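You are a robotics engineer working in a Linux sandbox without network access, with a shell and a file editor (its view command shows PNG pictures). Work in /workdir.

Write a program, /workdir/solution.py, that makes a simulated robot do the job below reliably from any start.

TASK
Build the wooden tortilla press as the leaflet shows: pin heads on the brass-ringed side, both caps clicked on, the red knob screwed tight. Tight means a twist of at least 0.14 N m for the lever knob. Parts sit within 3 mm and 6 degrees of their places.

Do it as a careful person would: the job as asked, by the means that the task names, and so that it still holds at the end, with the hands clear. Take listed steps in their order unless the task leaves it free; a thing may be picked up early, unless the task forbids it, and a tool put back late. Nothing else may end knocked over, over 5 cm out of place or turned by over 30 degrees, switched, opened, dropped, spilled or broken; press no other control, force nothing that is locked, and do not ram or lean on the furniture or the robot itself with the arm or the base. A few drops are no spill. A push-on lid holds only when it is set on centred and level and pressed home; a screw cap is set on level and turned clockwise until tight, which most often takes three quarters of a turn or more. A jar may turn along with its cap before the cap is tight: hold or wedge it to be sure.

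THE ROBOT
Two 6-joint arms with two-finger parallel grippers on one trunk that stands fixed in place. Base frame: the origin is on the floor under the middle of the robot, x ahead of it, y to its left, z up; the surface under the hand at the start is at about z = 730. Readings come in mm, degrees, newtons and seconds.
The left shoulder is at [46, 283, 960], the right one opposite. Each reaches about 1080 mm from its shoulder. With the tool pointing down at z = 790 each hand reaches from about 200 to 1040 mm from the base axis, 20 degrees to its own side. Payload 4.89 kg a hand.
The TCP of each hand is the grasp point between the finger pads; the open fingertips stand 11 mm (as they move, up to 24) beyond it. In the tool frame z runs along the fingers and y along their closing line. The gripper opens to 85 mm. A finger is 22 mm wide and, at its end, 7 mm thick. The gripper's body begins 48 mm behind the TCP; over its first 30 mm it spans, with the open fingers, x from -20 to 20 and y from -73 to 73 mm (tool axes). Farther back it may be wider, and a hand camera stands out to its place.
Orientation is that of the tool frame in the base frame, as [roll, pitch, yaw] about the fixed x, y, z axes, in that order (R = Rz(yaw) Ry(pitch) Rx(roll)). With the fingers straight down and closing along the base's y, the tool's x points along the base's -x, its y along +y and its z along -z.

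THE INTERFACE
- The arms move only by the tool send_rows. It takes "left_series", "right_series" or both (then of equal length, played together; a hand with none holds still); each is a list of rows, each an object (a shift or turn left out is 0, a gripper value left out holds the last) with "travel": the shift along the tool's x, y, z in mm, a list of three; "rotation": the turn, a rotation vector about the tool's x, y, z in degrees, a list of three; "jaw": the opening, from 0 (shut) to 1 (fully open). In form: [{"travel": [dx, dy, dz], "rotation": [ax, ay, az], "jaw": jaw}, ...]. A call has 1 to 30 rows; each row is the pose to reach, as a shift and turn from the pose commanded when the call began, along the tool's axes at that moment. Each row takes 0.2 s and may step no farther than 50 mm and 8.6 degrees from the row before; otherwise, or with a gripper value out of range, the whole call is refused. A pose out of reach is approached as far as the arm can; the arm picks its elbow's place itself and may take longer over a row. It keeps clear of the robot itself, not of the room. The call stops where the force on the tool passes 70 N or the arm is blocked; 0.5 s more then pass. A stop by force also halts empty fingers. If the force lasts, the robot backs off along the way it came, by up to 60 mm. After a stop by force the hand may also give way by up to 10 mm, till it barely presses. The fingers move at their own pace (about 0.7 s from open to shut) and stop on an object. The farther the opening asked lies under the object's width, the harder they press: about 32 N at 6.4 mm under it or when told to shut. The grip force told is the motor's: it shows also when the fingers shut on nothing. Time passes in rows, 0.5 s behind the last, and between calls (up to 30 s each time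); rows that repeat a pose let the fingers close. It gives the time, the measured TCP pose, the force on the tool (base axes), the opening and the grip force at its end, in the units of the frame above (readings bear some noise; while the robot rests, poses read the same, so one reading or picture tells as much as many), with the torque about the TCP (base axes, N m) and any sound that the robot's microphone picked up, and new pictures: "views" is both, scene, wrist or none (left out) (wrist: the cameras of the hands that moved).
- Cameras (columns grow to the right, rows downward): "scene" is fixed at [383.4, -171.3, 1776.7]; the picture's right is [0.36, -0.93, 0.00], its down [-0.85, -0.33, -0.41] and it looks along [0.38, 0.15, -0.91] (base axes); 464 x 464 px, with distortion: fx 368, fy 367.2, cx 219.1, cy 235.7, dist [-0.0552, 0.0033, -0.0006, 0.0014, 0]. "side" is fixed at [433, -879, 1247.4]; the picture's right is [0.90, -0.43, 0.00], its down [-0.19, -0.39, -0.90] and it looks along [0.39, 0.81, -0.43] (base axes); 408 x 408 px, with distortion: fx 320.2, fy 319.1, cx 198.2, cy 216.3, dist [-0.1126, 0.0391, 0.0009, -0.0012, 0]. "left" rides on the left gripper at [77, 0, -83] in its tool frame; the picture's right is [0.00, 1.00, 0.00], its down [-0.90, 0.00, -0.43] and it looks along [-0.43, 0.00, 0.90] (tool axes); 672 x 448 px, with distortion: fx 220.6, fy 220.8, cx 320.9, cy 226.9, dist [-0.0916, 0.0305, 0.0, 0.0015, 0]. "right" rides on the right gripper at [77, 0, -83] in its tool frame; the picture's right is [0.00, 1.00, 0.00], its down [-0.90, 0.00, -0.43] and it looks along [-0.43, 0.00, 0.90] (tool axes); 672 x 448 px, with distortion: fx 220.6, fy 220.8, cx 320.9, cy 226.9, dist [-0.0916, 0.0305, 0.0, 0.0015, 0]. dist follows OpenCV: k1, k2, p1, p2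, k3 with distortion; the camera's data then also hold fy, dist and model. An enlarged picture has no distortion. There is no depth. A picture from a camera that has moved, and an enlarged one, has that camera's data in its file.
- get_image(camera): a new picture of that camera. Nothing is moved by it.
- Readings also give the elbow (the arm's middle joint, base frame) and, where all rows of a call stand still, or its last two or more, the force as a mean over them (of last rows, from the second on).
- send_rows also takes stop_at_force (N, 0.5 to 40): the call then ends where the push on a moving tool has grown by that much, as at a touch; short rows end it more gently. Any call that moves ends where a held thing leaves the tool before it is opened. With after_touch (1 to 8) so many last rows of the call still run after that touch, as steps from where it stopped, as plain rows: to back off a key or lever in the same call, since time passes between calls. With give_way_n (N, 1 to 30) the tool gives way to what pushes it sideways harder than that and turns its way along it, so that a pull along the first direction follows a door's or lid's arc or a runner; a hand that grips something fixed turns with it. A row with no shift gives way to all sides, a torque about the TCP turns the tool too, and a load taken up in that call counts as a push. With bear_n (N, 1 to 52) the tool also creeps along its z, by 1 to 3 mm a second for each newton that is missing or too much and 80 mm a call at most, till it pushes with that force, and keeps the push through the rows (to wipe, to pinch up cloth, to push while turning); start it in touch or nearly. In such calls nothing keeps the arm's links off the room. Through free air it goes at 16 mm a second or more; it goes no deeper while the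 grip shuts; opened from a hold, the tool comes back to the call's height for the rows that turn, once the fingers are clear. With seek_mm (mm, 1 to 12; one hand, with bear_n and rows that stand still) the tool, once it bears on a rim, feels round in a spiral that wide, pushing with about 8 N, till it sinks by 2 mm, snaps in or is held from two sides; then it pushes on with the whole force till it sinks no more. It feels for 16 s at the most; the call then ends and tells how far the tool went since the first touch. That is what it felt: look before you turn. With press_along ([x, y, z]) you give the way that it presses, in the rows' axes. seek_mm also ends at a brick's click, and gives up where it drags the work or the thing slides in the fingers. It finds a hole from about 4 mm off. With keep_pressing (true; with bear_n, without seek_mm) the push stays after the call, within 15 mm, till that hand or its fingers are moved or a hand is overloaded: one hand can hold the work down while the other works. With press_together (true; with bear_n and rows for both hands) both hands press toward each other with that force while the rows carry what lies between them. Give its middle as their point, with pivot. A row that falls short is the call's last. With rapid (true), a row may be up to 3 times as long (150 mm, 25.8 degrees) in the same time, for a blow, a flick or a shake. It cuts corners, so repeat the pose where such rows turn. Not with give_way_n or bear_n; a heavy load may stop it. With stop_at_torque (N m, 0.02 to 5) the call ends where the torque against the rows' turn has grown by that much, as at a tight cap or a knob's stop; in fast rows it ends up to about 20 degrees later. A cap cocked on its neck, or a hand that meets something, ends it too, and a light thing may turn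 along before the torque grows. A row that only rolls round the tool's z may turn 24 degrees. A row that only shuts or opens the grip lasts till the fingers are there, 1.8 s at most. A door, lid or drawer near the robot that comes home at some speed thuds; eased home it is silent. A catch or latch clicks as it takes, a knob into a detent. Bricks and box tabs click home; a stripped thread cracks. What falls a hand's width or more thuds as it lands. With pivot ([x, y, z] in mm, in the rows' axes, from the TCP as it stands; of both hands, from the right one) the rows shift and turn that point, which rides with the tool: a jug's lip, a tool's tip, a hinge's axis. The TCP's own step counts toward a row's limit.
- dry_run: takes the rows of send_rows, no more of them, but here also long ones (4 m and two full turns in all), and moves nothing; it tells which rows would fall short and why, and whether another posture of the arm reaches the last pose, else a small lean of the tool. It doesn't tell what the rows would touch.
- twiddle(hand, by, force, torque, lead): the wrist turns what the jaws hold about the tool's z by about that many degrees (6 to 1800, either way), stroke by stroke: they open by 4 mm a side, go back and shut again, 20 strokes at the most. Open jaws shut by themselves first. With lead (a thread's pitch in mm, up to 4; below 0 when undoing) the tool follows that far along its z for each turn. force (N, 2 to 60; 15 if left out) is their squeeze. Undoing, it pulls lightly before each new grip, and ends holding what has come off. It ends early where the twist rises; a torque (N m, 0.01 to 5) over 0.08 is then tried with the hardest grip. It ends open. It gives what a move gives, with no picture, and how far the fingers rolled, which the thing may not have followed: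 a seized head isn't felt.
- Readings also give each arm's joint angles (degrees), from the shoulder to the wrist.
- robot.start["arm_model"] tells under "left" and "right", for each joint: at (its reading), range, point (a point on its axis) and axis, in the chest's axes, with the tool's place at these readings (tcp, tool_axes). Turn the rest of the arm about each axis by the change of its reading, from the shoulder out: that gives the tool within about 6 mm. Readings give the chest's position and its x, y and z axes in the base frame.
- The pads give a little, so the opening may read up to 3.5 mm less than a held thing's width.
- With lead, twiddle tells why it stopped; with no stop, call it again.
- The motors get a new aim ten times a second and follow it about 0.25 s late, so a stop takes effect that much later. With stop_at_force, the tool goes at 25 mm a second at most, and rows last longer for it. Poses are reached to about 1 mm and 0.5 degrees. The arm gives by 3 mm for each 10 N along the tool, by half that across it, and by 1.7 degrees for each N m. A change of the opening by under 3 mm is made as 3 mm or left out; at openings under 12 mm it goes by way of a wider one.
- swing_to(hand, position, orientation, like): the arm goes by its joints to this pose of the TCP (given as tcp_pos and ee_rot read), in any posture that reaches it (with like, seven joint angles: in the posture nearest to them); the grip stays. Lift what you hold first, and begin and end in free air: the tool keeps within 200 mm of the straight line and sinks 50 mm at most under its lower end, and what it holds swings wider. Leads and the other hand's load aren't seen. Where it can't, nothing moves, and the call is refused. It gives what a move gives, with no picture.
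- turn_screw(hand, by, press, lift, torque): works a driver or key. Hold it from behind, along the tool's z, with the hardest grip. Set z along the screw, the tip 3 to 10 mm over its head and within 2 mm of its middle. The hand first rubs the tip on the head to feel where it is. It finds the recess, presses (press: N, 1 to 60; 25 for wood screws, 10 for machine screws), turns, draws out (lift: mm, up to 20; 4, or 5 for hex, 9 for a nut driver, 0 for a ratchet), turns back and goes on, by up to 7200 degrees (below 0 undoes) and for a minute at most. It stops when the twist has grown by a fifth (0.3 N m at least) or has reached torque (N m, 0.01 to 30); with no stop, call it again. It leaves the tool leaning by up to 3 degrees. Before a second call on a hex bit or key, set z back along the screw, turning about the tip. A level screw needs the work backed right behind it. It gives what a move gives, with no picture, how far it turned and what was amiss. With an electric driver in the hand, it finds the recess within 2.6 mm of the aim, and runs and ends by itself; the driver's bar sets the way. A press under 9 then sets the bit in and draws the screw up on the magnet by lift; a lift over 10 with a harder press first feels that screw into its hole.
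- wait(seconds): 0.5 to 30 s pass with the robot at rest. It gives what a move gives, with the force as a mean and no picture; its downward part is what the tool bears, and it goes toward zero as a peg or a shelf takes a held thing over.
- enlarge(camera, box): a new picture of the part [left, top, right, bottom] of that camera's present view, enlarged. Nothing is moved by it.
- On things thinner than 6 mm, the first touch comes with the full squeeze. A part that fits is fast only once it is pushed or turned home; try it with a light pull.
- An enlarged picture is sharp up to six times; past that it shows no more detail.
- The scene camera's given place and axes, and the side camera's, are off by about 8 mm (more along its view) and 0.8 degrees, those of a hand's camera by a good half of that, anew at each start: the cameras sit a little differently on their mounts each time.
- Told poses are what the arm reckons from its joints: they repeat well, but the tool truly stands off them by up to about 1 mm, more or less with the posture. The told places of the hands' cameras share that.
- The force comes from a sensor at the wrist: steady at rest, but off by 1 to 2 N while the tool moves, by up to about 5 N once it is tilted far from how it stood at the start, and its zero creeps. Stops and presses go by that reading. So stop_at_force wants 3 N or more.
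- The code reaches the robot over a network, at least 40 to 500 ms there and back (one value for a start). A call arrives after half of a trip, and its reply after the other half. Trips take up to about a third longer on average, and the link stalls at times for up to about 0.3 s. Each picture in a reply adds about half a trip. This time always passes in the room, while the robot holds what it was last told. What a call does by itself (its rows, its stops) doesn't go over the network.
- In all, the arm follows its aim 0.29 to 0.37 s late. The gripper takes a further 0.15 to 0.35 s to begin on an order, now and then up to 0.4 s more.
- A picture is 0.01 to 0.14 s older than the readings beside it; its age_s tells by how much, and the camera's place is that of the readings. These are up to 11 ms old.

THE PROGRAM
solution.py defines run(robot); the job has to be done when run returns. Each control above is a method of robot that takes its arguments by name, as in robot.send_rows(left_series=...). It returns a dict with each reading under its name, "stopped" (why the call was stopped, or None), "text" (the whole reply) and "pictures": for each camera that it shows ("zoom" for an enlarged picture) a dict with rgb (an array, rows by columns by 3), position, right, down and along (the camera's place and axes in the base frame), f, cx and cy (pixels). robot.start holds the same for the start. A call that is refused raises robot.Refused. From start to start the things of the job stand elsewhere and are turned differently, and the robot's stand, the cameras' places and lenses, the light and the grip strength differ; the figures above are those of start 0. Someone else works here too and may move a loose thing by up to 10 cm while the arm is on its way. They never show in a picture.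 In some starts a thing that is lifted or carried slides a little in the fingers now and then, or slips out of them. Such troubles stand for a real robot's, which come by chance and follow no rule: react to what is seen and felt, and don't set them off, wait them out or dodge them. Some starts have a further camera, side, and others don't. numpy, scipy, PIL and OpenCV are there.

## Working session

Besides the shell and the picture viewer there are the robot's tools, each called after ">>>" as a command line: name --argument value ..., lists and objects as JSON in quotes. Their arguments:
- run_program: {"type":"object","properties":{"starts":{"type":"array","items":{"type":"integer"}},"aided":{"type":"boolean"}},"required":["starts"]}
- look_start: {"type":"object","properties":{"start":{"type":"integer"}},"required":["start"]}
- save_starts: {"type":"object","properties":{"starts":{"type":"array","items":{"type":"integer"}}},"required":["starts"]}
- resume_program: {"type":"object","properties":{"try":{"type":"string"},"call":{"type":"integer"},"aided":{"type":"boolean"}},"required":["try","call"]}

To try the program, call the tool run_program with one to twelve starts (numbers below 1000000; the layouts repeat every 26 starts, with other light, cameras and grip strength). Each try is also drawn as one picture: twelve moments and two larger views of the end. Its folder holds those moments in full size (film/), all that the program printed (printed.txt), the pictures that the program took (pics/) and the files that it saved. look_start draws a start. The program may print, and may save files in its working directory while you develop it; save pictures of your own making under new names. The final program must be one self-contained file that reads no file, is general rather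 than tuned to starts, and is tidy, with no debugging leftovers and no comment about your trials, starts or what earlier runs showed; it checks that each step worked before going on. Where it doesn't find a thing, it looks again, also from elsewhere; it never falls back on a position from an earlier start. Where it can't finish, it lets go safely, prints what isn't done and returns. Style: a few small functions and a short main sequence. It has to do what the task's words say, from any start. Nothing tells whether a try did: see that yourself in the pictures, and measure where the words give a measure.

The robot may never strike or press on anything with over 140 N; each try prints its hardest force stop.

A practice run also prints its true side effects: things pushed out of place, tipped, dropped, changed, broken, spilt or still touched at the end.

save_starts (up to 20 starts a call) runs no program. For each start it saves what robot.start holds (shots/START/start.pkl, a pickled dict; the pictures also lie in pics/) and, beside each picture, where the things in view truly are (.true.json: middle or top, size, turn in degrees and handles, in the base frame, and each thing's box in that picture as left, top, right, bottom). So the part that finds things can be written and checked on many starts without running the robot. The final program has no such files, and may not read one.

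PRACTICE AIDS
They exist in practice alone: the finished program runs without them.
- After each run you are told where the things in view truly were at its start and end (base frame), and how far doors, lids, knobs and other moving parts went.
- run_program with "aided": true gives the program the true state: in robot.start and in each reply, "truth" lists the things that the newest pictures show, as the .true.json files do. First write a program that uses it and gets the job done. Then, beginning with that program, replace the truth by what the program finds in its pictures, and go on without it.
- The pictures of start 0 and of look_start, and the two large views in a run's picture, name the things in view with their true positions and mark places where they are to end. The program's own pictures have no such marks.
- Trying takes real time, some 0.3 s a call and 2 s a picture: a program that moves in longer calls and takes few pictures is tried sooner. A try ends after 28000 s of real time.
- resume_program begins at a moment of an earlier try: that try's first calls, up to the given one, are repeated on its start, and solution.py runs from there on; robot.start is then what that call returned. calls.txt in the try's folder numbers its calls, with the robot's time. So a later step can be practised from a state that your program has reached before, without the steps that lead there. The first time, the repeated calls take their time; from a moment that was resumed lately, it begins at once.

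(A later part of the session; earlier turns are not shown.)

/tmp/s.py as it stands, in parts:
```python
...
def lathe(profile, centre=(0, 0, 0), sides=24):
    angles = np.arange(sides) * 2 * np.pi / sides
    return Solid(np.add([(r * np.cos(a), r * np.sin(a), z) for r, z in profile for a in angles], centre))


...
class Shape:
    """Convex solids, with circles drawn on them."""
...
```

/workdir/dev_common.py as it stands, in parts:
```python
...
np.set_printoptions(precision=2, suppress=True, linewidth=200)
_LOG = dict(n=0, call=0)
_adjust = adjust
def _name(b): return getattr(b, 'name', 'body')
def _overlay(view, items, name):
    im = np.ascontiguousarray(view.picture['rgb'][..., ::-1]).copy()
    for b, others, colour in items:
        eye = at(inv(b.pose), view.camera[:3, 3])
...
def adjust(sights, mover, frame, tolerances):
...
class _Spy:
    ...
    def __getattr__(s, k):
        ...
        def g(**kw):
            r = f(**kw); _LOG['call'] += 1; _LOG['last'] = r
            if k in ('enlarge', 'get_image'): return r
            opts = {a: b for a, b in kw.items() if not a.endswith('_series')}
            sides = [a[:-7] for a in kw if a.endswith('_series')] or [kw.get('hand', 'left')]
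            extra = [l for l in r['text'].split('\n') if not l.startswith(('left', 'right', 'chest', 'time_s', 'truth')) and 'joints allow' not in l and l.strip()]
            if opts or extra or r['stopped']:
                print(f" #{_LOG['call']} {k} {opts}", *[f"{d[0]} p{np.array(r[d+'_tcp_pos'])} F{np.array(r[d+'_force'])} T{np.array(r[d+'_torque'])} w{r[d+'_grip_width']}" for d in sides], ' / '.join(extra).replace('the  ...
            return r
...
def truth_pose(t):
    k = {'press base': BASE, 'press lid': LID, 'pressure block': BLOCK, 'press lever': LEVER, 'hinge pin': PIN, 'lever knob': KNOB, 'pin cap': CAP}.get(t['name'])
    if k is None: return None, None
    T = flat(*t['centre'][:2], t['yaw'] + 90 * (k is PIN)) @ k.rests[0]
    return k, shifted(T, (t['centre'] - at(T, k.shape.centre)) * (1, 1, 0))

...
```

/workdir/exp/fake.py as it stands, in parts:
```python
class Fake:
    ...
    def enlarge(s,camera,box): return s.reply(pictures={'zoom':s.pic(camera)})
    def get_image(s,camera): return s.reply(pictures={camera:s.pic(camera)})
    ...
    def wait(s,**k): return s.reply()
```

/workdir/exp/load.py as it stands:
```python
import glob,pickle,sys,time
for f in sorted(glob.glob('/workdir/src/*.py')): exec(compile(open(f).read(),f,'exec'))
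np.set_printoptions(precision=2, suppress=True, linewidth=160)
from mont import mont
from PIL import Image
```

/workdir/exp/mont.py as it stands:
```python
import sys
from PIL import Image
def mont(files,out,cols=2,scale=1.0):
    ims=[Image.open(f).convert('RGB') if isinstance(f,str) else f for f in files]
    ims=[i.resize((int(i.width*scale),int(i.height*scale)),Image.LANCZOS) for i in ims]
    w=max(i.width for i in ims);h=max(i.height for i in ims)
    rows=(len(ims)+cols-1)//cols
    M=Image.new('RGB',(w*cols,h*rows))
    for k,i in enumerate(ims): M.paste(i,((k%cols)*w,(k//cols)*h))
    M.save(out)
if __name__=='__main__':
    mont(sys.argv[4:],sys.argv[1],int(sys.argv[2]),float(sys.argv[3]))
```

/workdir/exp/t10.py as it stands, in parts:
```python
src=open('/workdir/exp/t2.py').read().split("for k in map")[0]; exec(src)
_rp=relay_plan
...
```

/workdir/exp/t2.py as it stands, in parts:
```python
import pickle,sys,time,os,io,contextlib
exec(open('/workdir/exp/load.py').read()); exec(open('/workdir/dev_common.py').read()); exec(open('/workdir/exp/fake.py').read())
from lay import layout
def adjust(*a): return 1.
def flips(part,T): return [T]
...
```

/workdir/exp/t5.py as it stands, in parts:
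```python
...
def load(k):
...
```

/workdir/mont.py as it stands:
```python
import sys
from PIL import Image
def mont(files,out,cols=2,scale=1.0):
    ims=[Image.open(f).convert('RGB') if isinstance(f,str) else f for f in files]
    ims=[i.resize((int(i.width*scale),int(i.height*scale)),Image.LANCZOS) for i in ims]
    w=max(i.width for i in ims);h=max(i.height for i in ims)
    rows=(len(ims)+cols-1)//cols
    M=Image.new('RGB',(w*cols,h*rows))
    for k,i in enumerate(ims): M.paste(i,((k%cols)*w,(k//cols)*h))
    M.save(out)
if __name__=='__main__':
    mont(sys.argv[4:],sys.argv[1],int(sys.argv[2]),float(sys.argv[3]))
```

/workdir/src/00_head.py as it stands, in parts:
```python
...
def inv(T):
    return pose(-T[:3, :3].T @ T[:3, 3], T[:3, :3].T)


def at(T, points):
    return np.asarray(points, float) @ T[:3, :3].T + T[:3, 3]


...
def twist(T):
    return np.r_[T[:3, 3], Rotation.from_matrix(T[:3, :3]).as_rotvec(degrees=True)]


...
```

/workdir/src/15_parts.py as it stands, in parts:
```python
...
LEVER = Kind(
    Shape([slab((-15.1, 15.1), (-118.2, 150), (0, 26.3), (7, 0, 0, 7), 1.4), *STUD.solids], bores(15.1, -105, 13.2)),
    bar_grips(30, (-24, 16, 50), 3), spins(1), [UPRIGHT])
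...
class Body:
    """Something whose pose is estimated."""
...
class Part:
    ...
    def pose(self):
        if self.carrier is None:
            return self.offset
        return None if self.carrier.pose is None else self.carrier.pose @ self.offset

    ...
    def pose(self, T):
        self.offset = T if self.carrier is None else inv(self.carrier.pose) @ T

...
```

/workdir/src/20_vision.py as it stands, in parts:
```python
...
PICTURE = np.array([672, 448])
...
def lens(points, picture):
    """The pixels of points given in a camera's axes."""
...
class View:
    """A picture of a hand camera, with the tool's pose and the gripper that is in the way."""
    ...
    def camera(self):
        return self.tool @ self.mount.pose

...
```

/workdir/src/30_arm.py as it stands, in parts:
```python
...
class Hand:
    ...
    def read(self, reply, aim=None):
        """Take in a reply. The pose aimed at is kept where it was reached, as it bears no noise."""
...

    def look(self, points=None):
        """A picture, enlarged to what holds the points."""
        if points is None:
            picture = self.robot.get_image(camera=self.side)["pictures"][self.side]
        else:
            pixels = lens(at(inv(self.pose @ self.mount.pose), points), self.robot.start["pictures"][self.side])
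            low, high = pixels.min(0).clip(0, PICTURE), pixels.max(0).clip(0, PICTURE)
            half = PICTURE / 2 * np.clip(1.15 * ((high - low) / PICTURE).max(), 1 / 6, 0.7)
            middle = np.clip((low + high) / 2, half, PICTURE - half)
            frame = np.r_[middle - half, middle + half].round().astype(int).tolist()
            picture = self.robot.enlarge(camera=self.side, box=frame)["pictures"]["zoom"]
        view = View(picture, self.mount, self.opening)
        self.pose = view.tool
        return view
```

>>> run_program --starts '[0,1,2,3]' --aided true

```text
start 0: the program ran to its end; ended at 414 s after 148 calls; force stops 0; side effects: none; picture: runs/016_start0/film.png
truly, at the start (base frame, mm): press base middle [831.0, -42.0, 790.0], turned -94.0 degrees; press lid middle [900.0, 192.0, 759.0], turned 139.0 degrees; pressure block middle [863.0, -262.0, 737.0], turned 148.0 degrees; press lever middle [873.0, -376.0, 749.0], turned -82.0 degrees; hinge pin middle [662.0, 221.0, 737.0], turned 7.0 degrees; hinge pin middle [709.0, 185.0, 737.0], turned 14.0 degrees; lever knob middle [789.0, -217.0, 745.0], turned -44.0 degrees; pin cap middle [743.0, 105.0, 738.0], turned 86.0 degrees; pin cap middle [713.0, -165.0, 738.0], turned 142.0 degrees
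truly, at the end (base frame, mm): press base middle [715.0, -12.0, 790.0], turned -117.0 degrees; press lid middle [728.0, -21.0, 804.0], turned -117.0 degrees; pressure block middle [863.0, -262.0, 737.0], turned 148.0 degrees; press lever middle [873.0, -376.0, 749.0], turned -82.0 degrees; hinge pin middle [662.0, 221.0, 737.0], turned 7.0 degrees; hinge pin middle [709.0, 185.0, 737.0], turned 14.0 degrees; lever knob middle [789.0, -217.0, 745.0], turned -44.0 degrees; pin cap middle [743.0, 105.0, 738.0], turned 86.0 degrees; pin cap middle [713.0, -165.0, 738.0], turned 142.0 degrees; domino box middle [400.0, -730.0, 775.0], turned 4.0 degrees
>> #10 take_stock 
>> #20 slide_base 
>> #20 take  [left cost 0.0 grip 0.0 to [713.09 -12.31 730.49]] base
   fit o001 f410 base sup 0.86 [ 0.9  -2.15  0.01  0.   -0.02 -0.27]
   fit o001 f410 base sup 0.70 [-0.95  2.03  0.13 -0.    0.   -0.24]
 #24 send_rows {'stop_at_force': 8} l p[726.  -35.7 843.9] F[ 0.  -0.6 -0.2] T[ 0.08 -0.03  0.  ] w78.9 
 #26 send_rows {'stop_at_force': 20} l p[621.   36.2 843.5] F[ 3.8 -4.1  0.4] T[ 0.11 -0.16  0.02] w63.2 
>> #26 release left 
>> #28 inspect  base
   fit o002 f337 base sup 0.87 [ 0.24  2.2   0.02 -0.   -0.01  0.16]
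   fit o002 f337 base sup 0.64 [-0.37 -2.39  0.13 -0.   -0.    0.16]
== checkpoint before lid call 30
>> #30 take  [left cost 1.2 grip 0.0 to [714.93 -13.55 758.5 ]] lid
   fit o003 f369 lid sup 0.98 [ 0.91 -2.21  0.34 -0.01 -0.   -0.1 ]
 #35 send_rows {'stop_at_force': 8} l p[910.1 202.  799.6] F[0.1 0.5 1. ] T[-0.05  0.03 -0.01] w46.5 stopped in row 21 (left hand): touch
something is in the way at the lid
>> #35 let_go 
>> #42 take_stock 
>> #52 slide_base 
>> #52 inspect  base
   fit o004 f337 base sup 0.87 [ 0.11  0.04  0.2  -0.   -0.01  0.13]
   fit o004 f337 base sup 0.59 [-0.36  3.84  0.49 -0.01 -0.01  0.08]
== checkpoint before lid call 54
>> #54 take  [left cost 1.8 grip 0.8 to [715.07 -13.56 758.41]] lid
   fit o005 f375 lid sup 0.98 [ 2.32 -2.18  0.14 -0.01 -0.01 -0.02]
 #59 send_rows {'stop_at_force': 8} l p[932.8 253.  780.3] F[ 0.7 -0.4  1.8] T[0.   0.14 0.03] w46.5 
>> #61 aim  left 
   held lid true-believed [ 0.1 -0.4 -0.3]
   fit o006 f293 lid sup 0.94 [ 0.21  0.59 -0.21  0.09  0.03 -0.18]
   fit o006 f293 base sup 0.50 [0. 0. 0. 0. 0. 0.]
the base is not where it was
>> #62 let_go 
>> #68 take_stock 
not found: lid
>> #99 let_go 
>> #105 take_stock 
not found: lid
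>> #136 let_go 
>> #142 let_go

start 1: the program ran to its end; ended at 681 s after 261 calls; force stops 0; side effects: none; picture: runs/016_start1/film.png
truly, at the start (base frame, mm): press base middle [904.0, -103.0, 790.0], turned -95.0 degrees; press lid middle [916.0, 192.0, 759.0], turned -180.0 degrees; pressure block middle [822.0, -273.0, 737.0], turned 91.0 degrees; press lever middle [972.0, -360.0, 749.0], turned -178.0 degrees; hinge pin middle [707.0, 124.0, 737.0], turned 12.0 degrees; hinge pin middle [803.0, 198.0, 737.0], turned 16.0 degrees; lever knob middle [705.0, -390.0, 745.0], turned 111.0 degrees; pin cap middle [780.0, -326.0, 738.0], turned -159.0 degrees; pin cap middle [872.0, -360.0, 738.0], turned -158.0 degrees
truly, at the end (base frame, mm): press base middle [764.0, -132.0, 790.0], turned -118.0 degrees; press lid middle [781.0, -140.0, 787.0], turned -117.0 degrees; pressure block middle [765.0, -131.0, 813.0], turned 63.0 degrees; press lever middle [779.0, -138.0, 839.0], turned -116.0 degrees; hinge pin middle [672.0, -82.0, 832.0], turned -28.0 degrees; hinge pin middle [859.0, -178.0, 792.0], turned -28.0 degrees; lever knob middle [814.0, -395.0, 746.0], turned -22.0 degrees; pin cap middle [652.0, -120.0, 832.0], turned 153.0 degrees; pin cap middle [839.0, -216.0, 792.0], turned -28.0 degrees; domino box middle [450.0, -780.0, 775.0], turned 4.0 degrees
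 w0.0 stopped in row 17 (left hand): touch
 #229 send_rows {'stop_at_force': 6} r p[ 644.5 -135.9  841.9] F[ 0.  -0.1  0. ] T[ 0.01 -0.07  0.07] w17.6 
 #230 send_rows {'stop_at_force': 30} r p[ 645.9 -134.   842.3] F[-0.2 -1.  -0.9] T[-0.06 -0.02  0.03] w17.6 l p[703.4 -22.5 847.7] F[2.  2.  0.5] T[-0.1   0.17 -0.04] w0.0 heard: snap / stopped in row 16 (right hand): touch
>> #231 release right  base
   fit o036 f328 base sup 0.91 [ 0.03  0.11 -0.05 -0.   -0.01  0.14]
   fit o036 f328 base sup 0.57 [-0.32 -0.24  0.2   0.    0.    0.14]
== checkpoint before knob call 234
>> #234 take  [right cost 2.1 grip 0.0 to [ 886.25 -192.19  846.88]] knob
   fit o037 f904 knob sup 1.00 [-2.   -0.34 -0.39 -0.   -0.    0.04]
 #240 send_rows {'stop_at_force': 8} r p[ 704.7 -391.1  765.4] F[0.3 0.6 0.5] T[-0.06  0.04  0.03] w50.4 
>> #242 aim  right 
   held knob true-believed [ 0.2 -0.2  0.6]
   fit o038 f411 knob sup 0.88 [-1.03  0.03  0.22 -0.02  0.1  -0.01]
   fit o038 f411 lever sup 0.96 [ 0.56  0.87  0.29  0.   -0.   -0.09]
== checkpoint knob aimed call 244
 #245 send_rows {'stop_at_force': 5} r p[ 887.1 -193.5  892.1] F[-0.3  0.   1.9] T[ 0.04 -0.01  0.04] w33.6 stopped in row 25 (right hand): touch
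short [-1.14  0.58  9.28]
 #246 twiddle {'hand': 'right', 'by': 720, 'force': 15, 'torque': 0.2, 'lead': 1.0} r p[ 886.3 -193.   889.5] F[-0.2  0.3  0.5] T[-0.02 -0.04  0.02] w0.0 heard: thud / fingers rolled: 180.0 / strokes: 2 / stopped: the grip shut on nothing
   held knob true-believed [ -72.6 -203.  -123.2]
short [-0.69 -0.99  6.65]
 #248 twiddle {'hand': 'right', 'by': 720, 'force': 15, 'torque': 0.2, 'lead': 1.0} r p[ 886.3 -193.   889.5] F[-0.3  0.3  0.6] T[-0.03 -0.05  0.01] w0.0 fingers rolled: 0.0 / strokes: 0 / stopped: the jaws are shut, and hold nothing
   held knob true-believed [ -72.6 -203.  -123.2]
short [-0.69 -0.99  6.65]
 #250 twiddle {'hand': 'right', 'by': 720, 'force': 15, 'torque': 0.2, 'lead': 1.0} r p[ 886.3 -193.   889.5] F[-0.3  0.3  0.7] T[-0.03 -0.05  0.01] w0.0 fingers rolled: 0.0 / strokes: 0 / stopped: the jaws are shut, and hold nothing
   held knob true-believed [ -72.6 -203.  -123.2]
short [-0.69 -0.99  6.65]
 #252 twiddle {'hand': 'right', 'by': 720, 'force': 15, 'torque': 0.2, 'lead': 1.0} r p[ 886.3 -193.   889.5] F[-0.2  0.3  0.4] T[-0.03 -0.04  0.02] w0.0 fingers rolled: 0.0 / strokes: 0 / stopped: the jaws are shut, and hold nothing
   held knob true-believed [ -72.6 -203.  -123.2]
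>> #253 release right  lever
>> #255 let_go

start 2: the program ran to its end; ended at 576 s after 208 calls; force stops 0; side effects: none; picture: runs/016_start2/film.png
truly, at the start (base frame, mm): press base middle [833.0, -83.0, 790.0], turned 72.0 degrees; press lid middle [931.0, 176.0, 759.0], turned 7.0 degrees; pressure block middle [715.0, -316.0, 737.0], turned 143.0 degrees; press lever middle [823.0, -471.0, 749.0], turned -77.0 degrees; hinge pin middle [710.0, 98.0, 737.0], turned 8.0 degrees; hinge pin middle [794.0, 220.0, 737.0], turned 37.0 degrees; lever knob middle [885.0, -309.0, 745.0], turned 32.0 degrees; pin cap middle [945.0, -262.0, 738.0], turned 25.0 degrees; pin cap middle [1001.0, -316.0, 738.0], turned -98.0 degrees
truly, at the end (base frame, mm): press base middle [816.0, -87.0, 790.0], turned 96.0 degrees; press lid middle [796.0, -89.0, 787.0], turned 95.0 degrees; pressure block middle [715.0, -316.0, 737.0], turned 143.0 degrees; press lever middle [823.0, -471.0, 749.0], turned -77.0 degrees; hinge pin middle [711.0, -100.0, 792.0], turned -176.0 degrees; hinge pin middle [794.0, 220.0, 737.0], turned 37.0 degrees; lever knob middle [885.0, -309.0, 745.0], turned 32.0 degrees; pin cap middle [945.0, -262.0, 738.0], turned 25.0 degrees; pin cap middle [707.0, -40.0, 767.0], turned 4.0 degrees; domino box middle [450.0, -730.0, 775.0], turned 4.0 degrees
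 to [722.5 140.  739. ]] lid pin
   fit o008 f760 lid pin sup 0.79 [ 0.02 -2.73  0.72  1.95 -0.   -0.13]
   fit o008 f760 lid pin sup 0.53 [ 0.08 -1.26  0.37  0.7  -0.   -0.05]
 #76 send_rows {'stop_at_force': 8} l p[716.3 145.8 758. ] F[ 0.4 -0.8  1.3] T[ 0.12  0.02 -0.02] w33.6 
 #80 send_rows {'stop_at_force': 6} l p[721.9 119.8 757.7] F[-1.   1.2 -0.8] T[-0.15 -0.09 -0.08] w17.7 
>> #80 release left 
>> #82 take  [right cost 2.8 grip 0.0 to [ 715.43 -130.8   794.14]] lid pin
   fit o009 f779 lid pin sup 0.74 [ 0.21 -0.38  0.38  0.58  0.   -0.04]
   fit o009 f779 lid pin sup 0.34 [ 0.2  -0.72 -0.82  1.96  0.   -0.13]
 #89 send_rows {'stop_at_force': 8} r p[721.9 119.6 758.7] F[0.  1.  0.3] T[-0.15  0.   -0.01] w33.6 
>> #91 aim  right 
   held lid pin true-believed [-0.8 -1.1 -0.3]
   fit o010 f899 lid pin sup 0.95 [ 0.05 -0.23 -0.15 -0.52  0.09 -0.02]
   fit o010 f899 base sup 0.81 [ 0.95  0.18 -0.68 -0.02  0.   -0.29]
   held lid pin true-believed [-0.3 -0.6 -0.1]
   fit o011 f899 lid pin sup 0.99 [-0.02 -0.15 -0.5   0.13 -0.07 -0.06]
   fit o011 f899 base sup 0.85 [ 0.83  0.07 -0.23 -0.01 -0.   -0.06]
 #97 send_rows {'stop_at_force': 5} r p[ 719.8 -186.4  811.5] F[-0.6  1.4 -0.2] T[-0.21 -0.06 -0.06] w17.2 
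 #98 send_rows {'stop_at_force': 5} r p[ 716.4 -150.4  811.4] F[ 1.  -1.9 -0.6] T[-0.16 -0.02 -0.02] w17.2 
>> #98 release right  base
== checkpoint before lid cap call 100
>> #100 shift  lid cap [right cost 7.0 grip 0.0 to [ 792.5 -245.   730. ]]
>> #100 take  [right cost 7.0 grip 0.0 to [ 792.5 -245.   730. ]] lid cap
   fit o012 f1286 lid cap sup 0.99 [-0.67 -0.29  0.23 -0.   -0.   -0.06]
 #106 send_rows {'stop_at_force': 8} r p[ 996.8 -324.1  755.7] F[0.7 0.6 0.9] T[-0.11  0.13  0.01] w34.5 
 #109 send_rows {'stop_at_force': 6} r p[ 787.4 -252.1  755.6] F[0.6 0.9 2.5] T[-0.05  0.08 -0.01] w17.7 
>> #109 release right 
>> #111 take  [left cost 4.8 grip 0.0 to [708.65 -64.54 793.2 ]] lid cap
   fit o013 f1280 lid cap sup 0.99 [ 0.74  0.29  0.42  0.    0.   -0.03]
 #118 send_rows {'stop_at_force': 8} l p[ 782.3 -245.1  756.9] F[-0.4  0.4  1.8] T[-0.05 -0.12  0.03] w34.5 
>> #121 aim  left 
   held lid cap true-believed [-0.7 -0.3 -3.2]
   fit o014 f944 lid cap sup 0.91 [ 0.15 -0.09  0.05 -0.03  0.11 -0.  ]
   fit o014 f944 base sup 0.49 [-0.16 -0.05 -0.47 -0.01  0.    0.04]
the base is not where it was
>> #122 let_go 
>> #128 take_stock 
not found: lever cap
>> #159 let_go 
>> #165 take_stock 
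not found: lever cap
>> #196 let_go 
>> #202 let_go

start 3: the program ran to its end; ended at 611 s after 213 calls; force stops 0; side effects: none; picture: runs/016_start3/film.png
truly, at the start (base frame, mm): press base middle [766.0, -176.0, 790.0], turned -86.0 degrees; press lid middle [882.0, 83.0, 759.0], turned -96.0 degrees; pressure block middle [993.0, -160.0, 737.0], turned 118.0 degrees; press lever middle [870.0, -473.0, 749.0], turned 102.0 degrees; hinge pin middle [646.0, 164.0, 737.0], turned 22.0 degrees; hinge pin middle [699.0, 138.0, 737.0], turned 8.0 degrees; lever knob middle [881.0, -304.0, 745.0], turned 5.0 degrees; pin cap middle [724.0, -9.0, 738.0], turned -33.0 degrees; pin cap middle [697.0, -403.0, 738.0], turned 137.0 degrees
truly, at the end (base frame, mm): press base middle [725.0, -179.0, 790.0], turned -85.0 degrees; press lid middle [744.0, -178.0, 787.0], turned -85.0 degrees; pressure block middle [726.0, -179.0, 813.0], turned 95.0 degrees; press lever middle [741.0, -173.0, 839.0], turned -83.0 degrees; hinge pin middle [830.0, -168.0, 792.0], turned 5.0 degrees; hinge pin middle [620.0, -185.0, 833.0], turned 2.0 degrees; lever knob middle [1046.0, -241.0, 746.0], turned -57.0 degrees; pin cap middle [624.0, -228.0, 834.0], turned 3.0 degrees; pin cap middle [833.0, -211.0, 792.0], turned -175.0 degrees; domino box middle [400.0, -780.0, 775.0], turned 4.0 degrees
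_force': 30} r p[ 624.9 -243.9  842.3] F[-0.2 -2.8 -1. ] T[ 0.14 -0.01 -0.05] w17.8 l p[ 615.8 -118.7  845.9] F[ 0.8  3.5 -2. ] T[-0.19  0.22 -0.1 ] w0.0 heard: snap / stopped in row 16 (left hand): touch
>> #181 release right  base
   fit o032 f335 base sup 0.93 [ 1.75  0.13  0.44  0.03 -0.01  0.54]
   fit o032 f335 base sup 0.62 [-1.52 -0.69  0.31 -0.01  0.02  0.55]
== checkpoint before knob call 184
>> #184 take  [right cost 0.7 grip 0.0 to [ 861.07 -169.51  845.9 ]] knob
   fit o033 f1001 knob sup 1.00 [-4.49  2.01 -0.85 -0.   -0.   -0.02]
 #190 send_rows {'stop_at_force': 8} r p[ 880.  -305.2  764.1] F[-0.5 -0.1  1.3] T[ 0.03 -0.06 -0.02] w50.0 
>> #192 aim  right 
   held knob true-believed [-0.1  1.   1.2]
   fit o034 f443 knob sup 0.95 [-1.08  0.01  0.33  0.02  0.04 -0.  ]
   fit o034 f443 lever sup 0.89 [ 0.88  0.97  0.15  0.   -0.   -0.26]
   held knob true-believed [-0.2  0.8  0.9]
   fit o035 f446 knob sup 0.95 [-0.15  0.02 -0.15  0.01  0.01 -0.  ]
   fit o035 f446 lever sup 0.87 [ 0.28  0.05  0.17  0.   -0.    0.02]
== checkpoint knob aimed call 196
 #197 send_rows {'stop_at_force': 5} r p[ 863.1 -171.   890.9] F[-0.4 -0.4  2.5] T[ 0.05 -0.05 -0.03] w33.7 stopped in row 26 (right hand): touch
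short [-1.33  0.84  9.01]
 #198 twiddle {'hand': 'right', 'by': 720, 'force': 15, 'torque': 0.2, 'lead': 1.0} r p[ 865.1 -174.9  891.6] F[-0.1  0.1 -0.1] T[-0.01 -0.01 -0.01] w0.0 heard: thud / fingers rolled: 250.0 / strokes: 2 / stopped: the grip shut on nothing
   held knob true-believed [ 180.3  -65.8 -125.6]
short [5.22 2.06 9.97]
 #200 twiddle {'hand': 'right', 'by': 720, 'force': 15, 'torque': 0.2, 'lead': 1.0} r p[ 865.1 -174.9  891.6] F[-0.1 -0.1  0. ] T[0.02 0.   0.  ] w0.0 fingers rolled: 0.0 / strokes: 0 / stopped: the jaws are shut, and hold nothing
   held knob true-believed [ 180.3  -65.8 -125.6]
short [5.22 2.06 9.97]
 #202 twiddle {'hand': 'right', 'by': 720, 'force': 15, 'torque': 0.2, 'lead': 1.0} r p[ 865.1 -174.9  891.6] F[ 0.1 -0.1  0.1] T[ 0.01  0.02 -0.02] w0.0 fingers rolled: 0.0 / strokes: 0 / stopped: the jaws are shut, and hold nothing
   held knob true-believed [ 180.3  -65.8 -125.6]
short [5.22 2.06 9.97]
 #204 twiddle {'hand': 'right', 'by': 720, 'force': 15, 'torque': 0.2, 'lead': 1.0} r p[ 865.1 -174.9  891.6] F[ 0.1 -0.2 -0.1] T[0.03 0.02 0.  ] w0.0 fingers rolled: 0.0 / strokes: 0 / stopped: the jaws are shut, and hold nothing
   held knob true-believed [ 180.3  -65.8 -125.6]
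>> #205 release right  lever
>> #207 let_go
```

```bash
cd /workdir && python mont.py v/a.png 2 1 runs/016_start0/o003.png runs/016_start0/o006.png runs/016_start2/o014.png runs/016_start3/o035.png; for s in 1 3; do grep -E "held|stopped|heard|^[a-z]" runs/016_start$s/printed.txt | cut -c1-190 | head -32; done
```

```text
 #28 send_rows {'stop_at_force': 6} r p[ 826.5 -420.5  761. ] F[-0.5  0.4  0.7] T[-0.03 -0.03  0.02] w30.1 stopped in row 9 (right hand): touch
no grip on the lever is in reach
   held lid true-believed [ 1.8 -1.3 -0.8]
   held lid pin true-believed [-0.5  1.  -0.3]
   held lid pin true-believed [-0.5  0.7 -0.5]
 #103 send_rows {} r p[ 817.6 -298.2  812.9] F[ 0.1  0.5 -0.2] T[-0.03  0.01  0.04] w0.0 stopped in row 27 (right hand): the held thing left the tool; the commanded pose is now the measured 
the right hand was stopped on its way: stopped in row 27 (right hand): the held thing left the tool; the commanded pose is now the measured one
   held lid cap true-believed [-0.7 -0.3 -1.3]
   held lid cap true-believed [-0.  -1.1 -1.1]
 #135 send_rows {'stop_at_force': 3} l p[ 882.7 -117.2  806.1] F[ 0.7  1.9 -0.5] T[-0.17  0.04  0.01] w0.0 stopped in row 18 (left hand): touch
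 #138 send_rows {'stop_at_force': 30} r p[ 833.  -233.2  803. ] F[-0.3 -1.7 -0.7] T[-0.02  0.    0.01] w17.6 l p[ 882.7 -116.5  806.5] F[ 0.4  3.2 -0.1] T[-0.17  0.03  0.  ] w0.0 heard: snap
   held block true-believed [ 0.4 -0.1 -3.2]
   held block true-believed [ 0.5 -0.4 -2. ]
 #156 send_rows {'stop_at_force': 14} r p[ 763.8 -131.4  835. ] F[-0.2  0.2  1.3] T[-0.02  0.01  0.04] w30.1 stopped in row 16 (right hand): touch
 #168 send_rows {'stop_at_force': 6} r p[ 867.9 -391.7  764.1] F[0.5 0.  1.3] T[0.04 0.07 0.05] w30.1 stopped in row 9 (right hand): touch
   held lever true-believed [ 0.7 -0.8  0.1]
 #183 send_rows {'stop_at_force': 14} r p[ 743.3 -120.5  862.3] F[-0.1 -0.3  1.9] T[ 0.02 -0.28  0.07] w30.1 stopped in row 20 (right hand): touch
 #186 send_rows {'stop_at_force': 14} r p[ 742.4 -121.8  860.4] F[ 0.3 -0.2  0.3] T[ 0.01 -0.18  0.06] w30.1 stopped in row 8 (right hand): touch
 #189 send_rows {'stop_at_force': 14} r p[ 744.  -120.1  860.2] F[ 0.1 -1.1  1.3] T[ 0.17  0.12 -0.14] w30.1 stopped in row 7 (right hand): touch
   held lever pin true-believed [ 0.2  0.  -0.2]
   held lever pin true-believed [ 0.  -0.2  0.2]
   held lever cap true-believed [ 0.  -0.2 -0.4]
 #227 send_rows {'stop_at_force': 3} l p[702.4 -21.9 846.9] F[ 1.4  1.1 -1.2] T[-0.09  0.18 -0.04] w0.0 stopped in row 17 (left hand): touch
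 #230 send_rows {'stop_at_force': 30} r p[ 645.9 -134.   842.3] F[-0.2 -1.  -0.9] T[-0.06 -0.02  0.03] w17.6 l p[703.4 -22.5 847.7] F[2.  2.  0.5] T[-0.1   0.17 -0.04] w0.0 heard: snap / sto
   held knob true-believed [ 0.2 -0.2  0.6]
 #245 send_rows {'stop_at_force': 5} r p[ 887.1 -193.5  892.1] F[-0.3  0.   1.9] T[ 0.04 -0.01  0.04] w33.6 stopped in row 25 (right hand): touch
short [-1.14  0.58  9.28]
 #246 twiddle {'hand': 'right', 'by': 720, 'force': 15, 'torque': 0.2, 'lead': 1.0} r p[ 886.3 -193.   889.5] F[-0.2  0.3  0.5] T[-0.02 -0.04  0.02] w0.0 heard: thud / fingers rolled: 180.0 
   held knob true-believed [ -72.6 -203.  -123.2]
short [-0.69 -0.99  6.65]
 #248 twiddle {'hand': 'right', 'by': 720, 'force': 15, 'torque': 0.2, 'lead': 1.0} r p[ 886.3 -193.   889.5] F[-0.3  0.3  0.6] T[-0.03 -0.05  0.01] w0.0 fingers rolled: 0.0 / strokes: 0 / s
   held knob true-believed [ -72.6 -203.  -123.2]
   held lid true-believed [-0.6 -0.2  0.1]
   held lid true-believed [-1.5  0.7  1.2]
 #45 send_rows {'stop_at_force': 14} l p[ 727.7 -177.6  807.6] F[ 1.3 -0.2 -2.6] T[0.18 0.19 0.01] w30.0 stopped in row 26 (left hand): touch
   held lid pin true-believed [-0.2 -0.2  0. ]
   held lid pin true-believed [-0.7 -0.6  0.4]
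 #62 send_rows {'stop_at_force': 5} l p[ 825.3 -116.8  810.7] F[ 3.   0.  -1.9] T[-0.19  0.15 -0.03] w17.0 stopped in row 19 (left hand): touch
   held lid cap true-believed [ 0.  -0.   0.7]
 #78 send_rows {'stop_at_force': 3} l p[ 823.3 -101.7  805.4] F[ 2.1  0.6 -1.5] T[-0.22  0.26 -0.11] w0.0 stopped in row 17 (left hand): touch
 #81 send_rows {'stop_at_force': 30} r p[ 834.9 -228.7  801.8] F[ 1.  -1.3 -1.2] T[0.09 0.16 0.14] w17.8 l p[ 824.3 -102.2  805.8] F[ 2.   4.  -1.3] T[-0.21  0.26 -0.11] w0.0 heard: snap / s
   held block true-believed [1.2 0.5 0.2]
 #98 send_rows {'stop_at_force': 14} r p[ 718.3 -178.9  832. ] F[1.  1.3 0.5] T[-0.15  0.1  -0.09] w30.0 stopped in row 16 (right hand): touch
 #108 send_rows {'stop_at_force': 8} r p[ 910.8 -464.1  777. ] F[-0.7  0.3  0.9] T[ 0.   -0.05 -0.02] w45.9 stopped in row 21 (right hand): touch
something is in the way at the lever
   held lever true-believed [-1.6  0.3 -0.4]
   held lever true-believed [-2.4  0.2  0.2]
 #143 send_rows {'stop_at_force': 14} r p[ 702.9 -179.8  848.7] F[ 3.3  0.  -0.8] T[-0.01 -0.01  0.  ] w30.0 stopped in row 26 (right hand): touch
   held lever pin true-believed [0.8 0.  0.2]
   held lever pin true-believed [-0.9 -0.4  0.7]
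 #160 send_rows {'stop_at_force': 5} l p[ 616.2 -133.1  850.4] F[ 2.1  0.4 -2.6] T[-0.22  0.26 -0.11] w17.8 stopped in row 19 (left hand): touch
   held lever cap true-believed [ 0.3 -0.2  1.4]
   held lever cap true-believed [ 0.9  0.2 -0.1]
 #177 send_rows {'stop_at_force': 3} l p[ 614.6 -118.4  845.3] F[ 1.8  0.9 -2.2] T[-0.26  0.21 -0.08] w0.0 stopped in row 17 (left hand): touch
 #180 send_rows {'stop_at_force': 30} r p[ 624.9 -243.9  842.3] F[-0.2 -2.8 -1. ] T[ 0.14 -0.01 -0.05] w17.8 l p[ 615.8 -118.7  845.9] F[ 0.8  3.5 -2. ] T[-0.19  0.22 -0.1 ] w0.0 heard: snap
   held knob true-believed [-0.1  1.   1.2]
   held knob true-believed [-0.2  0.8  0.9]
 #197 send_rows {'stop_at_force': 5} r p[ 863.1 -171.   890.9] F[-0.4 -0.4  2.5] T[ 0.05 -0.05 -0.03] w33.7 stopped in row 26 (right hand): touch
short [-1.33  0.84  9.01]
 #198 twiddle {'hand': 'right', 'by': 720, 'force': 15, 'torque': 0.2, 'lead': 1.0} r p[ 865.1 -174.9  891.6] F[-0.1  0.1 -0.1] T[-0.01 -0.01 -0.01] w0.0 heard: thud / fingers rolled: 250.0 
   held knob true-believed [ 180.3  -65.8 -125.6]
short [5.22 2.06 9.97]
 #200 twiddle {'hand': 'right', 'by': 720, 'force': 15, 'torque': 0.2, 'lead': 1.0} r p[ 865.1 -174.9  891.6] F[-0.1 -0.1  0. ] T[0.02 0.   0.  ] w0.0 fingers rolled: 0.0 / strokes: 0 / stop
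   held knob true-believed [ 180.3  -65.8 -125.6]
```

View /workdir/v/a.png

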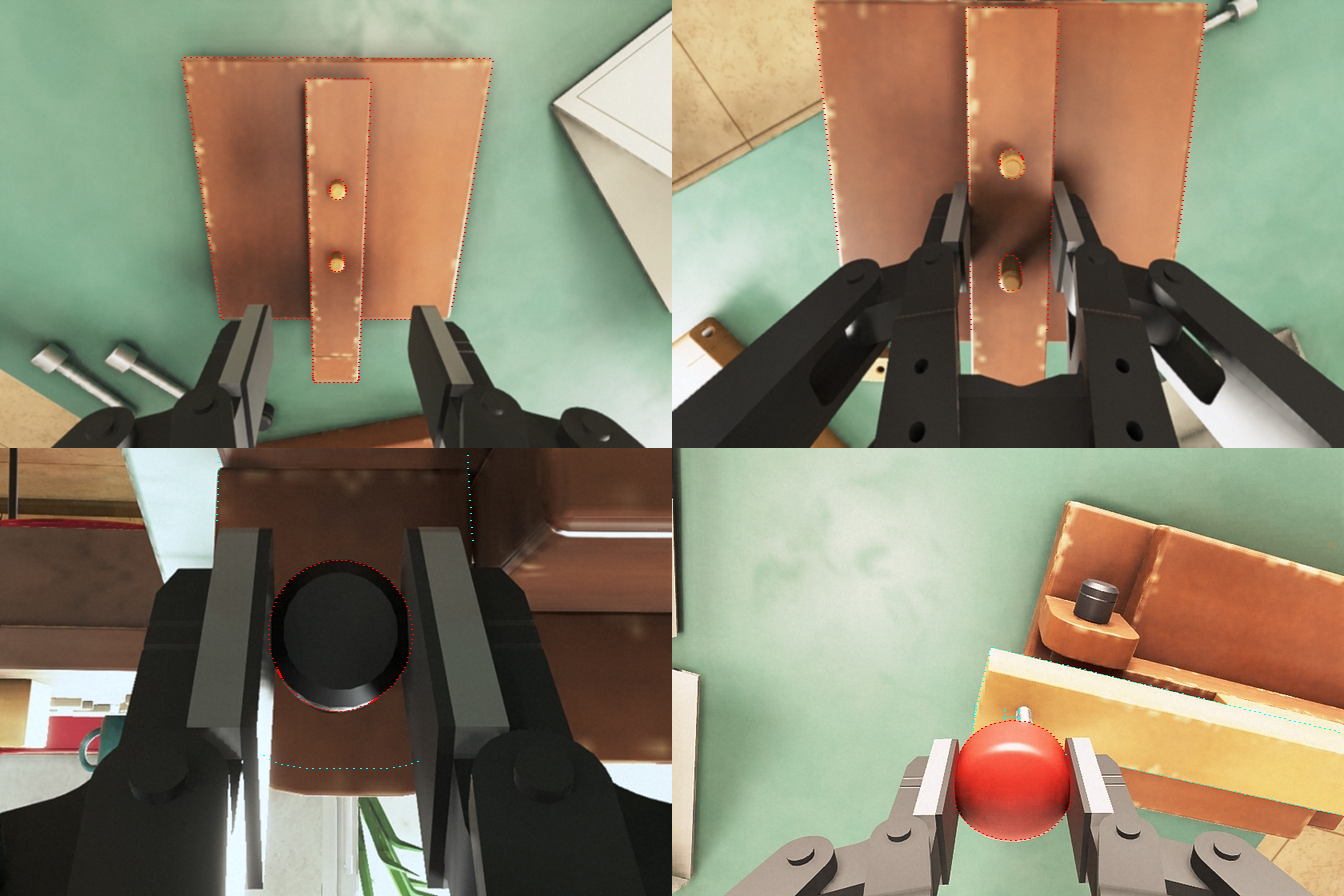

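```bash
cd /workdir && python - <<'E'
s=open('dev_common.py').read()
s=s.replace("_LOG = dict(n=0, call=0)\n","""_LOG = dict(n=0, call=0)
_say = print
def print(*a, **k):
    with open('log.txt', 'a') as f: _say(*a, **k, file=f)
    if a and isinstance(a[0], Exception): _say(f"#{_LOG['call']}", *[str(x)[:110] for x in a])
""")
s=s.replace("if k in ('enlarge', 'get_image'): return r","if k in ('enlarge', 'get_image', 'wait'): return r")
open('dev_common.py','w').write(s)
s=open('src/30_arm.py').read()
s=s.replace('''        """A picture, enlarged to what holds the points."""
        if points is None:
            picture = self.robot.get_image(camera=self.side)["pictures"][self.side]
        else:
            pixels = lens(at(inv(self.pose @ self.mount.pose), points), self.robot.start["pictures"][self.side])
            low, high = pixels.min(0).clip(0, PICTURE), pixels.max(0).clip(0, PICTURE)
            half = PICTURE / 2 * np.clip(1.15 * ((high - low) / PICTURE).max(), 1 / 6, 0.7)
            middle = np.clip((low + high) / 2, half, PICTURE - half)
            frame = np.r_[middle - half, middle + half].round().astype(int).tolist()
            picture = self.robot.enlarge(camera=self.side, box=frame)["pictures"]["zoom"]
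        view = View(picture, self.mount, self.opening)
''','''        """A picture taken at rest, enlarged to what holds the points."""
        pixels = lens(at(inv(self.pose @ self.mount.pose), points), self.robot.start["pictures"][self.side])
        low, high = pixels.min(0).clip(0, PICTURE), pixels.max(0).clip(0, PICTURE)
        half = PICTURE / 2 * np.clip(1.15 * ((high - low) / PICTURE).max(), 1 / 6, 0.7)
        middle = np.clip((low + high) / 2, half, PICTURE - half)
        frame = np.r_[middle - half, middle + half].round().astype(int).tolist()
        self.robot.wait(seconds=0.5)
        view = View(self.robot.enlarge(camera=self.side, box=frame)["pictures"]["zoom"], self.mount, self.opening)
''').replace("def look(self, points=None):","def look(self, points):")
open('src/30_arm.py','w').write(s)
s=open('exp/t2.py').read()
s=s.replace("from lay import layout","from lay import layout\nprint=_say")
open('exp/t2.py','w').write(s)
s=open('exp/t8.py').read()
s=s.replace("from lay import layout","from lay import layout\nprint=_say")
open('exp/t8.py','w').write(s)
E
grep -A5 "take.*lever$" runs/016_start[13]/printed.txt | grep fit | cut -c1-120; grep -B3 -A12 "aim  right" runs/016_start3/printed.txt | grep -A14 -B2 "held lever true" | cut -c1-150 | head -24
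```

```text
runs/016_start1/printed.txt-   fit o002 f293 lever sup 0.91 [-2.67 -3.93  0.32 -0.   -0.   -0.09]
runs/016_start1/printed.txt-   fit o002 f293 lever sup 0.92 [ 2.64 -1.89  0.18 -0.    0.01 -0.06]
runs/016_start1/printed.txt-   fit o003 f1226 body sup 0.20 [ 0.07 -0.07 -0.04 -0.    0.    0.  ]
runs/016_start1/printed.txt-   fit o004 f1223 body sup 0.18 [-0.78 -0.04  0.05 -0.    0.    0.  ]
runs/016_start1/printed.txt-   fit o023 f294 lever sup 0.99 [-2.14  0.36  0.29 -0.   -0.01  0.08]
runs/016_start1/printed.txt-   fit o023 f294 lever sup 0.96 [2.2  3.   0.23 0.   0.01 0.07]
runs/016_start1/printed.txt-   fit o024 f1288 body sup 0.55 [-0.78 -0.61 -0.22 -0.    0.   -0.  ]
runs/016_start1/printed.txt-   fit o025 f1155 body sup 0.50 [0. 0. 0. 0. 0. 0.]
runs/016_start1/printed.txt-   fit o026 f294 lever sup 0.97 [ 0.28  0.27  0.18 -0.01  0.   -1.02]
runs/016_start1/printed.txt-   fit o026 f294 lever sup 0.92 [-0.87 -0.91  0.45 -0.   -0.   -1.04]
runs/016_start1/printed.txt-   fit o027 f1219 body sup 0.59 [-0.23 -1.3  -0.84  0.   -0.    0.  ]
runs/016_start1/printed.txt-   fit o028 f1224 body sup 0.02 [ 0.39 -0.14  0.    0.    0.    0.  ]
runs/016_start3/printed.txt-   fit o016 f300 lever sup 1.00 [-1.32 -3.33  0.14 -0.    0.   -0.33]
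runs/016_start3/printed.txt-   fit o016 f300 lever sup 0.96 [ 1.14  2.72  0.13  0.   -0.   -0.33]
runs/016_start3/printed.txt-   fit o017 f1237 body sup 0.51 [-0.11 -0.26 -0.14 -0.    0.    0.  ]
runs/016_start3/printed.txt-   fit o018 f1217 body sup 0.02 [ 0.27 -0.13 -0.   -0.    0.    0.  ]
runs/016_start3/printed.txt-   fit o020 f300 lever sup 1.00 [ 0.17 -0.51  0.12 -0.    0.   -0.04]
runs/016_start3/printed.txt-   fit o020 f300 lever sup 0.96 [-0.2  -0.05  0.11  0.    0.   -0.04]
runs/016_start3/printed.txt-   fit o021 f1236 body sup 0.49 [-0.07 -0.26 -0.15 -0.    0.    0.  ]
runs/016_start3/printed.txt-   fit o022 f1219 body sup 0.02 [ 0.33 -0.12 -0.   -0.    0.    0.  ]
 #134 send_rows {'stop_at_force': 8} r p[ 832.8 -452.1  756.8] F[0.1 0.1 0.7] T[-0.02  0.02 -0.01] w45.9 
>> #137 aim  right 
   held lever true-believed [-1.6  0.3 -0.4]
   fit o023 f293 lever sup 0.96 [ 0.03 -0.01 -0.16 -0.02  0.04  0.14]
   fit o023 f293 base sup 0.89 [-0.04  0.42  0.23 -0.01 -0.   -0.03]
   held lever true-believed [-2.4  0.2  0.2]
   fit o024 f293 lever sup 0.99 [ 0.03 -0.01 -0.11 -0.05  0.01 -0.02]
   fit o024 f293 base sup 0.93 [-0.04  0.02  0.19 -0.   -0.    0.03]
 #143 send_rows {'stop_at_force': 14} r p[ 702.9 -179.8  848.7] F[ 3.3  0.  -0.8] T[-0.01 -0.01  0.  ] w30.0 stopped in row 26 (right hand): touch
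>> #143 release right  base
   fit o025 f299 lever sup 0.96 [ 0.02 -0.63  0.1  -0.    0.    0.05]
== checkpoint before lever pin call 146
>> #146 take  [left cost 2.8 grip 0.0 to [ 617.45 -154.69  833.1 ]] lever pin
   fit o026 f804 lever pin sup 0.78 [ 0.48  1.33  1.63  1.35  0.   -0.09]
--
>> #162 take  [right cost 2.6 grip 0.0 to [ 624.17 -220.34  832.09]] lever cap
   fit o029 f1292 lever cap sup 0.97 [ 2.14  2.41 -0.23 -0.   -0.    0.  ]
 #168 send_rows {'stop_at_force': 8} r p[719.4  -1.9 754.9] F[-1.1  1.7 -0.6] T[-0.23 -0.16  0.02] w34.0 
>> #171 aim  right 
   held lever cap true-believed [ 0.3 -0.2  1.4]
```

```bash
cd /workdir && python mont.py v/a.png 3 0.7 runs/016_start1/o0{03,04,24,27}.png runs/016_start3/o0{17,21}.png
```

```text
(no output)
```

View /workdir/v/a.png

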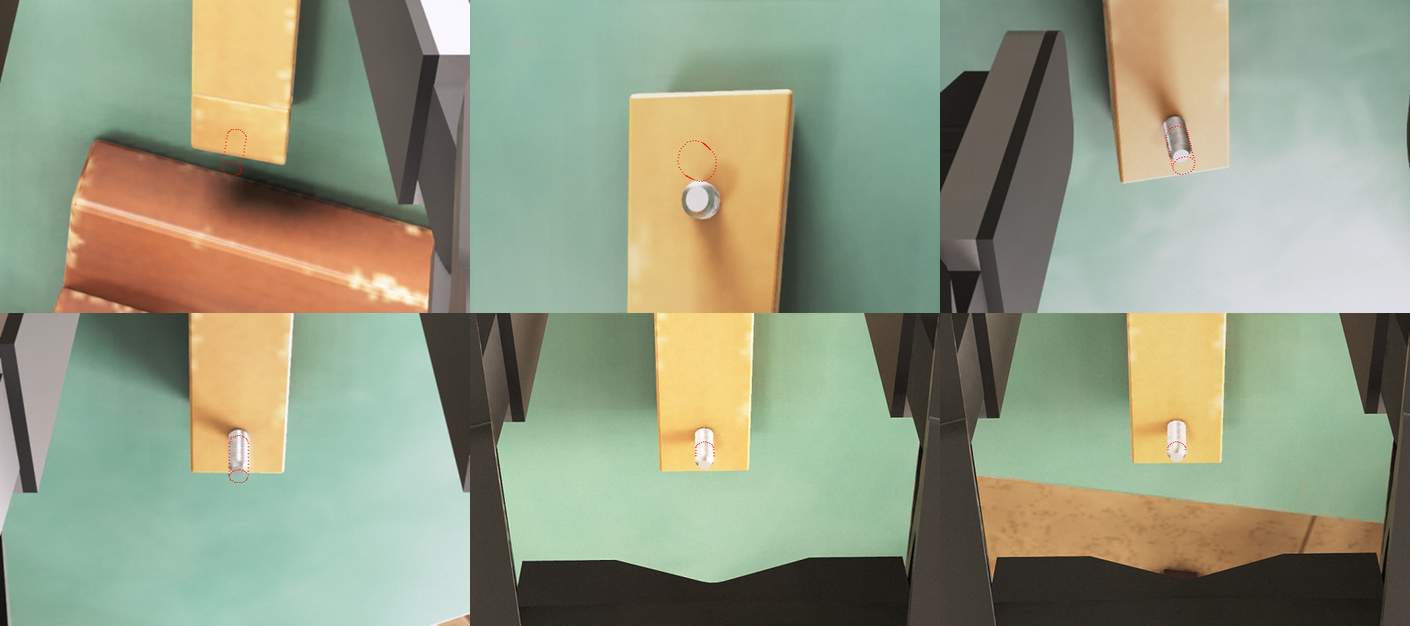

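```bash
cd /workdir && cat > exp/t11.py <<'E'
exec(open('/workdir/exp/load.py').read()); _a=adjust
exec(open('/workdir/dev_common.py').read()); adjust=_a; print=_say
import json
def zooms(run):
    out=[]
    for f in sorted(glob.glob(run+'/pics/*_zoom.json')):
        j=json.load(open(f)); j['rgb']=np.array(Image.open(f[:-5]+'.png').convert('RGB')); out.append(j)
    return out
def find(run,o):
    ref=np.array(Image.open(f'{run}/{o}.png').convert('RGB')).astype(int)
    return min(Z_[run],key=lambda j:abs(j['rgb'].astype(int)-ref).mean() if j['rgb'].shape==ref.shape else 999)
Z_={r:zooms(r) for r in ('runs/016_start1','runs/016_start3')}
S=[]
for run,whole,zoom,c,yaw in (('runs/016_start1','o002','o004',(972,-360),-178),('runs/016_start3','o016','o017',(870,-473),102)):
    m=Body(None,pickle.load(open(sorted(glob.glob(run+'/state*.pkl'))[0],'rb'))['mounts'][1])
    v,z=View(find(run,whole),m,46),View(find(run,zoom),m,46)
    b=Body(Shape(LEVER.shape.solids[:1]),truth_pose(dict(name='press lever',centre=np.array([*c,749]),yaw=yaw))[1])
    print(adjust([(v,b,[v.gripper]),(z,b,[z.gripper])],b,b.pose,(3,3,.5,.05,.05,1)),b.pose[:3,3])
    S.append((z,b))
for r in (2.8,3,3.2):
  for h in (9,10,11,12,13):
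    sh=Shape([lathe([(r,26),(r,25+h),(r-1,26+h)],(0,130,0),12)]); out=[]
    for z,b in S:
        s=Body(sh,b.pose); out+=[round(adjust([(z,s,[z.gripper])],s,b.pose@pose((0,130,30)),(1,1.5,.01,.01,.01,.01)),2),twist(inv(b.pose)@s.pose)[:2]]
    print(r,h,*out)
E
python exp/t11.py
```

```text
0.9976455635788737 [ 970.74 -344.43  730.35]
0.9802086845613589 [ 883.58 -470.35  729.73]
2.8 9 0.78 [0.32 2.76] 0.97 [-0.01 -2.13]
2.8 10 0.78 [0.37 2.74] 0.97 [-0.01 -2.13]
2.8 11 0.83 [0.39 2.78] 0.97 [-0.02 -2.13]
2.8 12 0.82 [0.43 2.77] 0.97 [-0.02 -2.13]
2.8 13 0.82 [0.47 2.75] 0.97 [-0.01 -2.13]
3 9 0.8 [0.2  2.59] 0.97 [-0.02 -1.88]
3 10 0.98 [-0.04  2.61] 0.97 [-0.02 -1.88]
3 11 0.98 [0.01 2.6 ] 0.97 [-0.02 -1.88]
3 12 0.98 [0.08 2.59] 0.97 [-0.02 -1.88]
3 13 0.98 [0.14 2.57] 0.97 [-0.02 -1.88]
3.2 9 0.98 [-0.14  2.65] 0.97 [-0.02 -1.63]
3.2 10 0.98 [-0.07  2.63] 0.97 [-0.02 -1.63]
3.2 11 0.98 [-0.   2.6] 0.97 [-0.02 -1.63]
3.2 12 0.98 [0.06 2.57] 0.97 [-0.02 -1.63]
3.2 13 0.98 [0.12 2.54] 0.97 [-0.02 -1.63]
```

```bash
cd /workdir && cat >> exp/t11.py <<'E'
sh=Shape([lathe([(3,26),(3,37),(2,38)],(0,130,0),12)])
for i,(z,b) in enumerate(S):
    _overlay(z,[(b,[],(0,0,255)),(Body(sh,b.pose),[],(255,0,0))],f'v/t{i}.png'); print(z.camera[:3,3]-at(b.pose,(0,130,26)), z.picture['f'])
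mont(['v/t0.png','v/t1.png'],'v/a.png',2,1)
E
python exp/t11.py | tail -2
```

```text
[-20.83   3.35 185.2 ] 1222.6
[223.33  49.2  201.57] 1237.4
```

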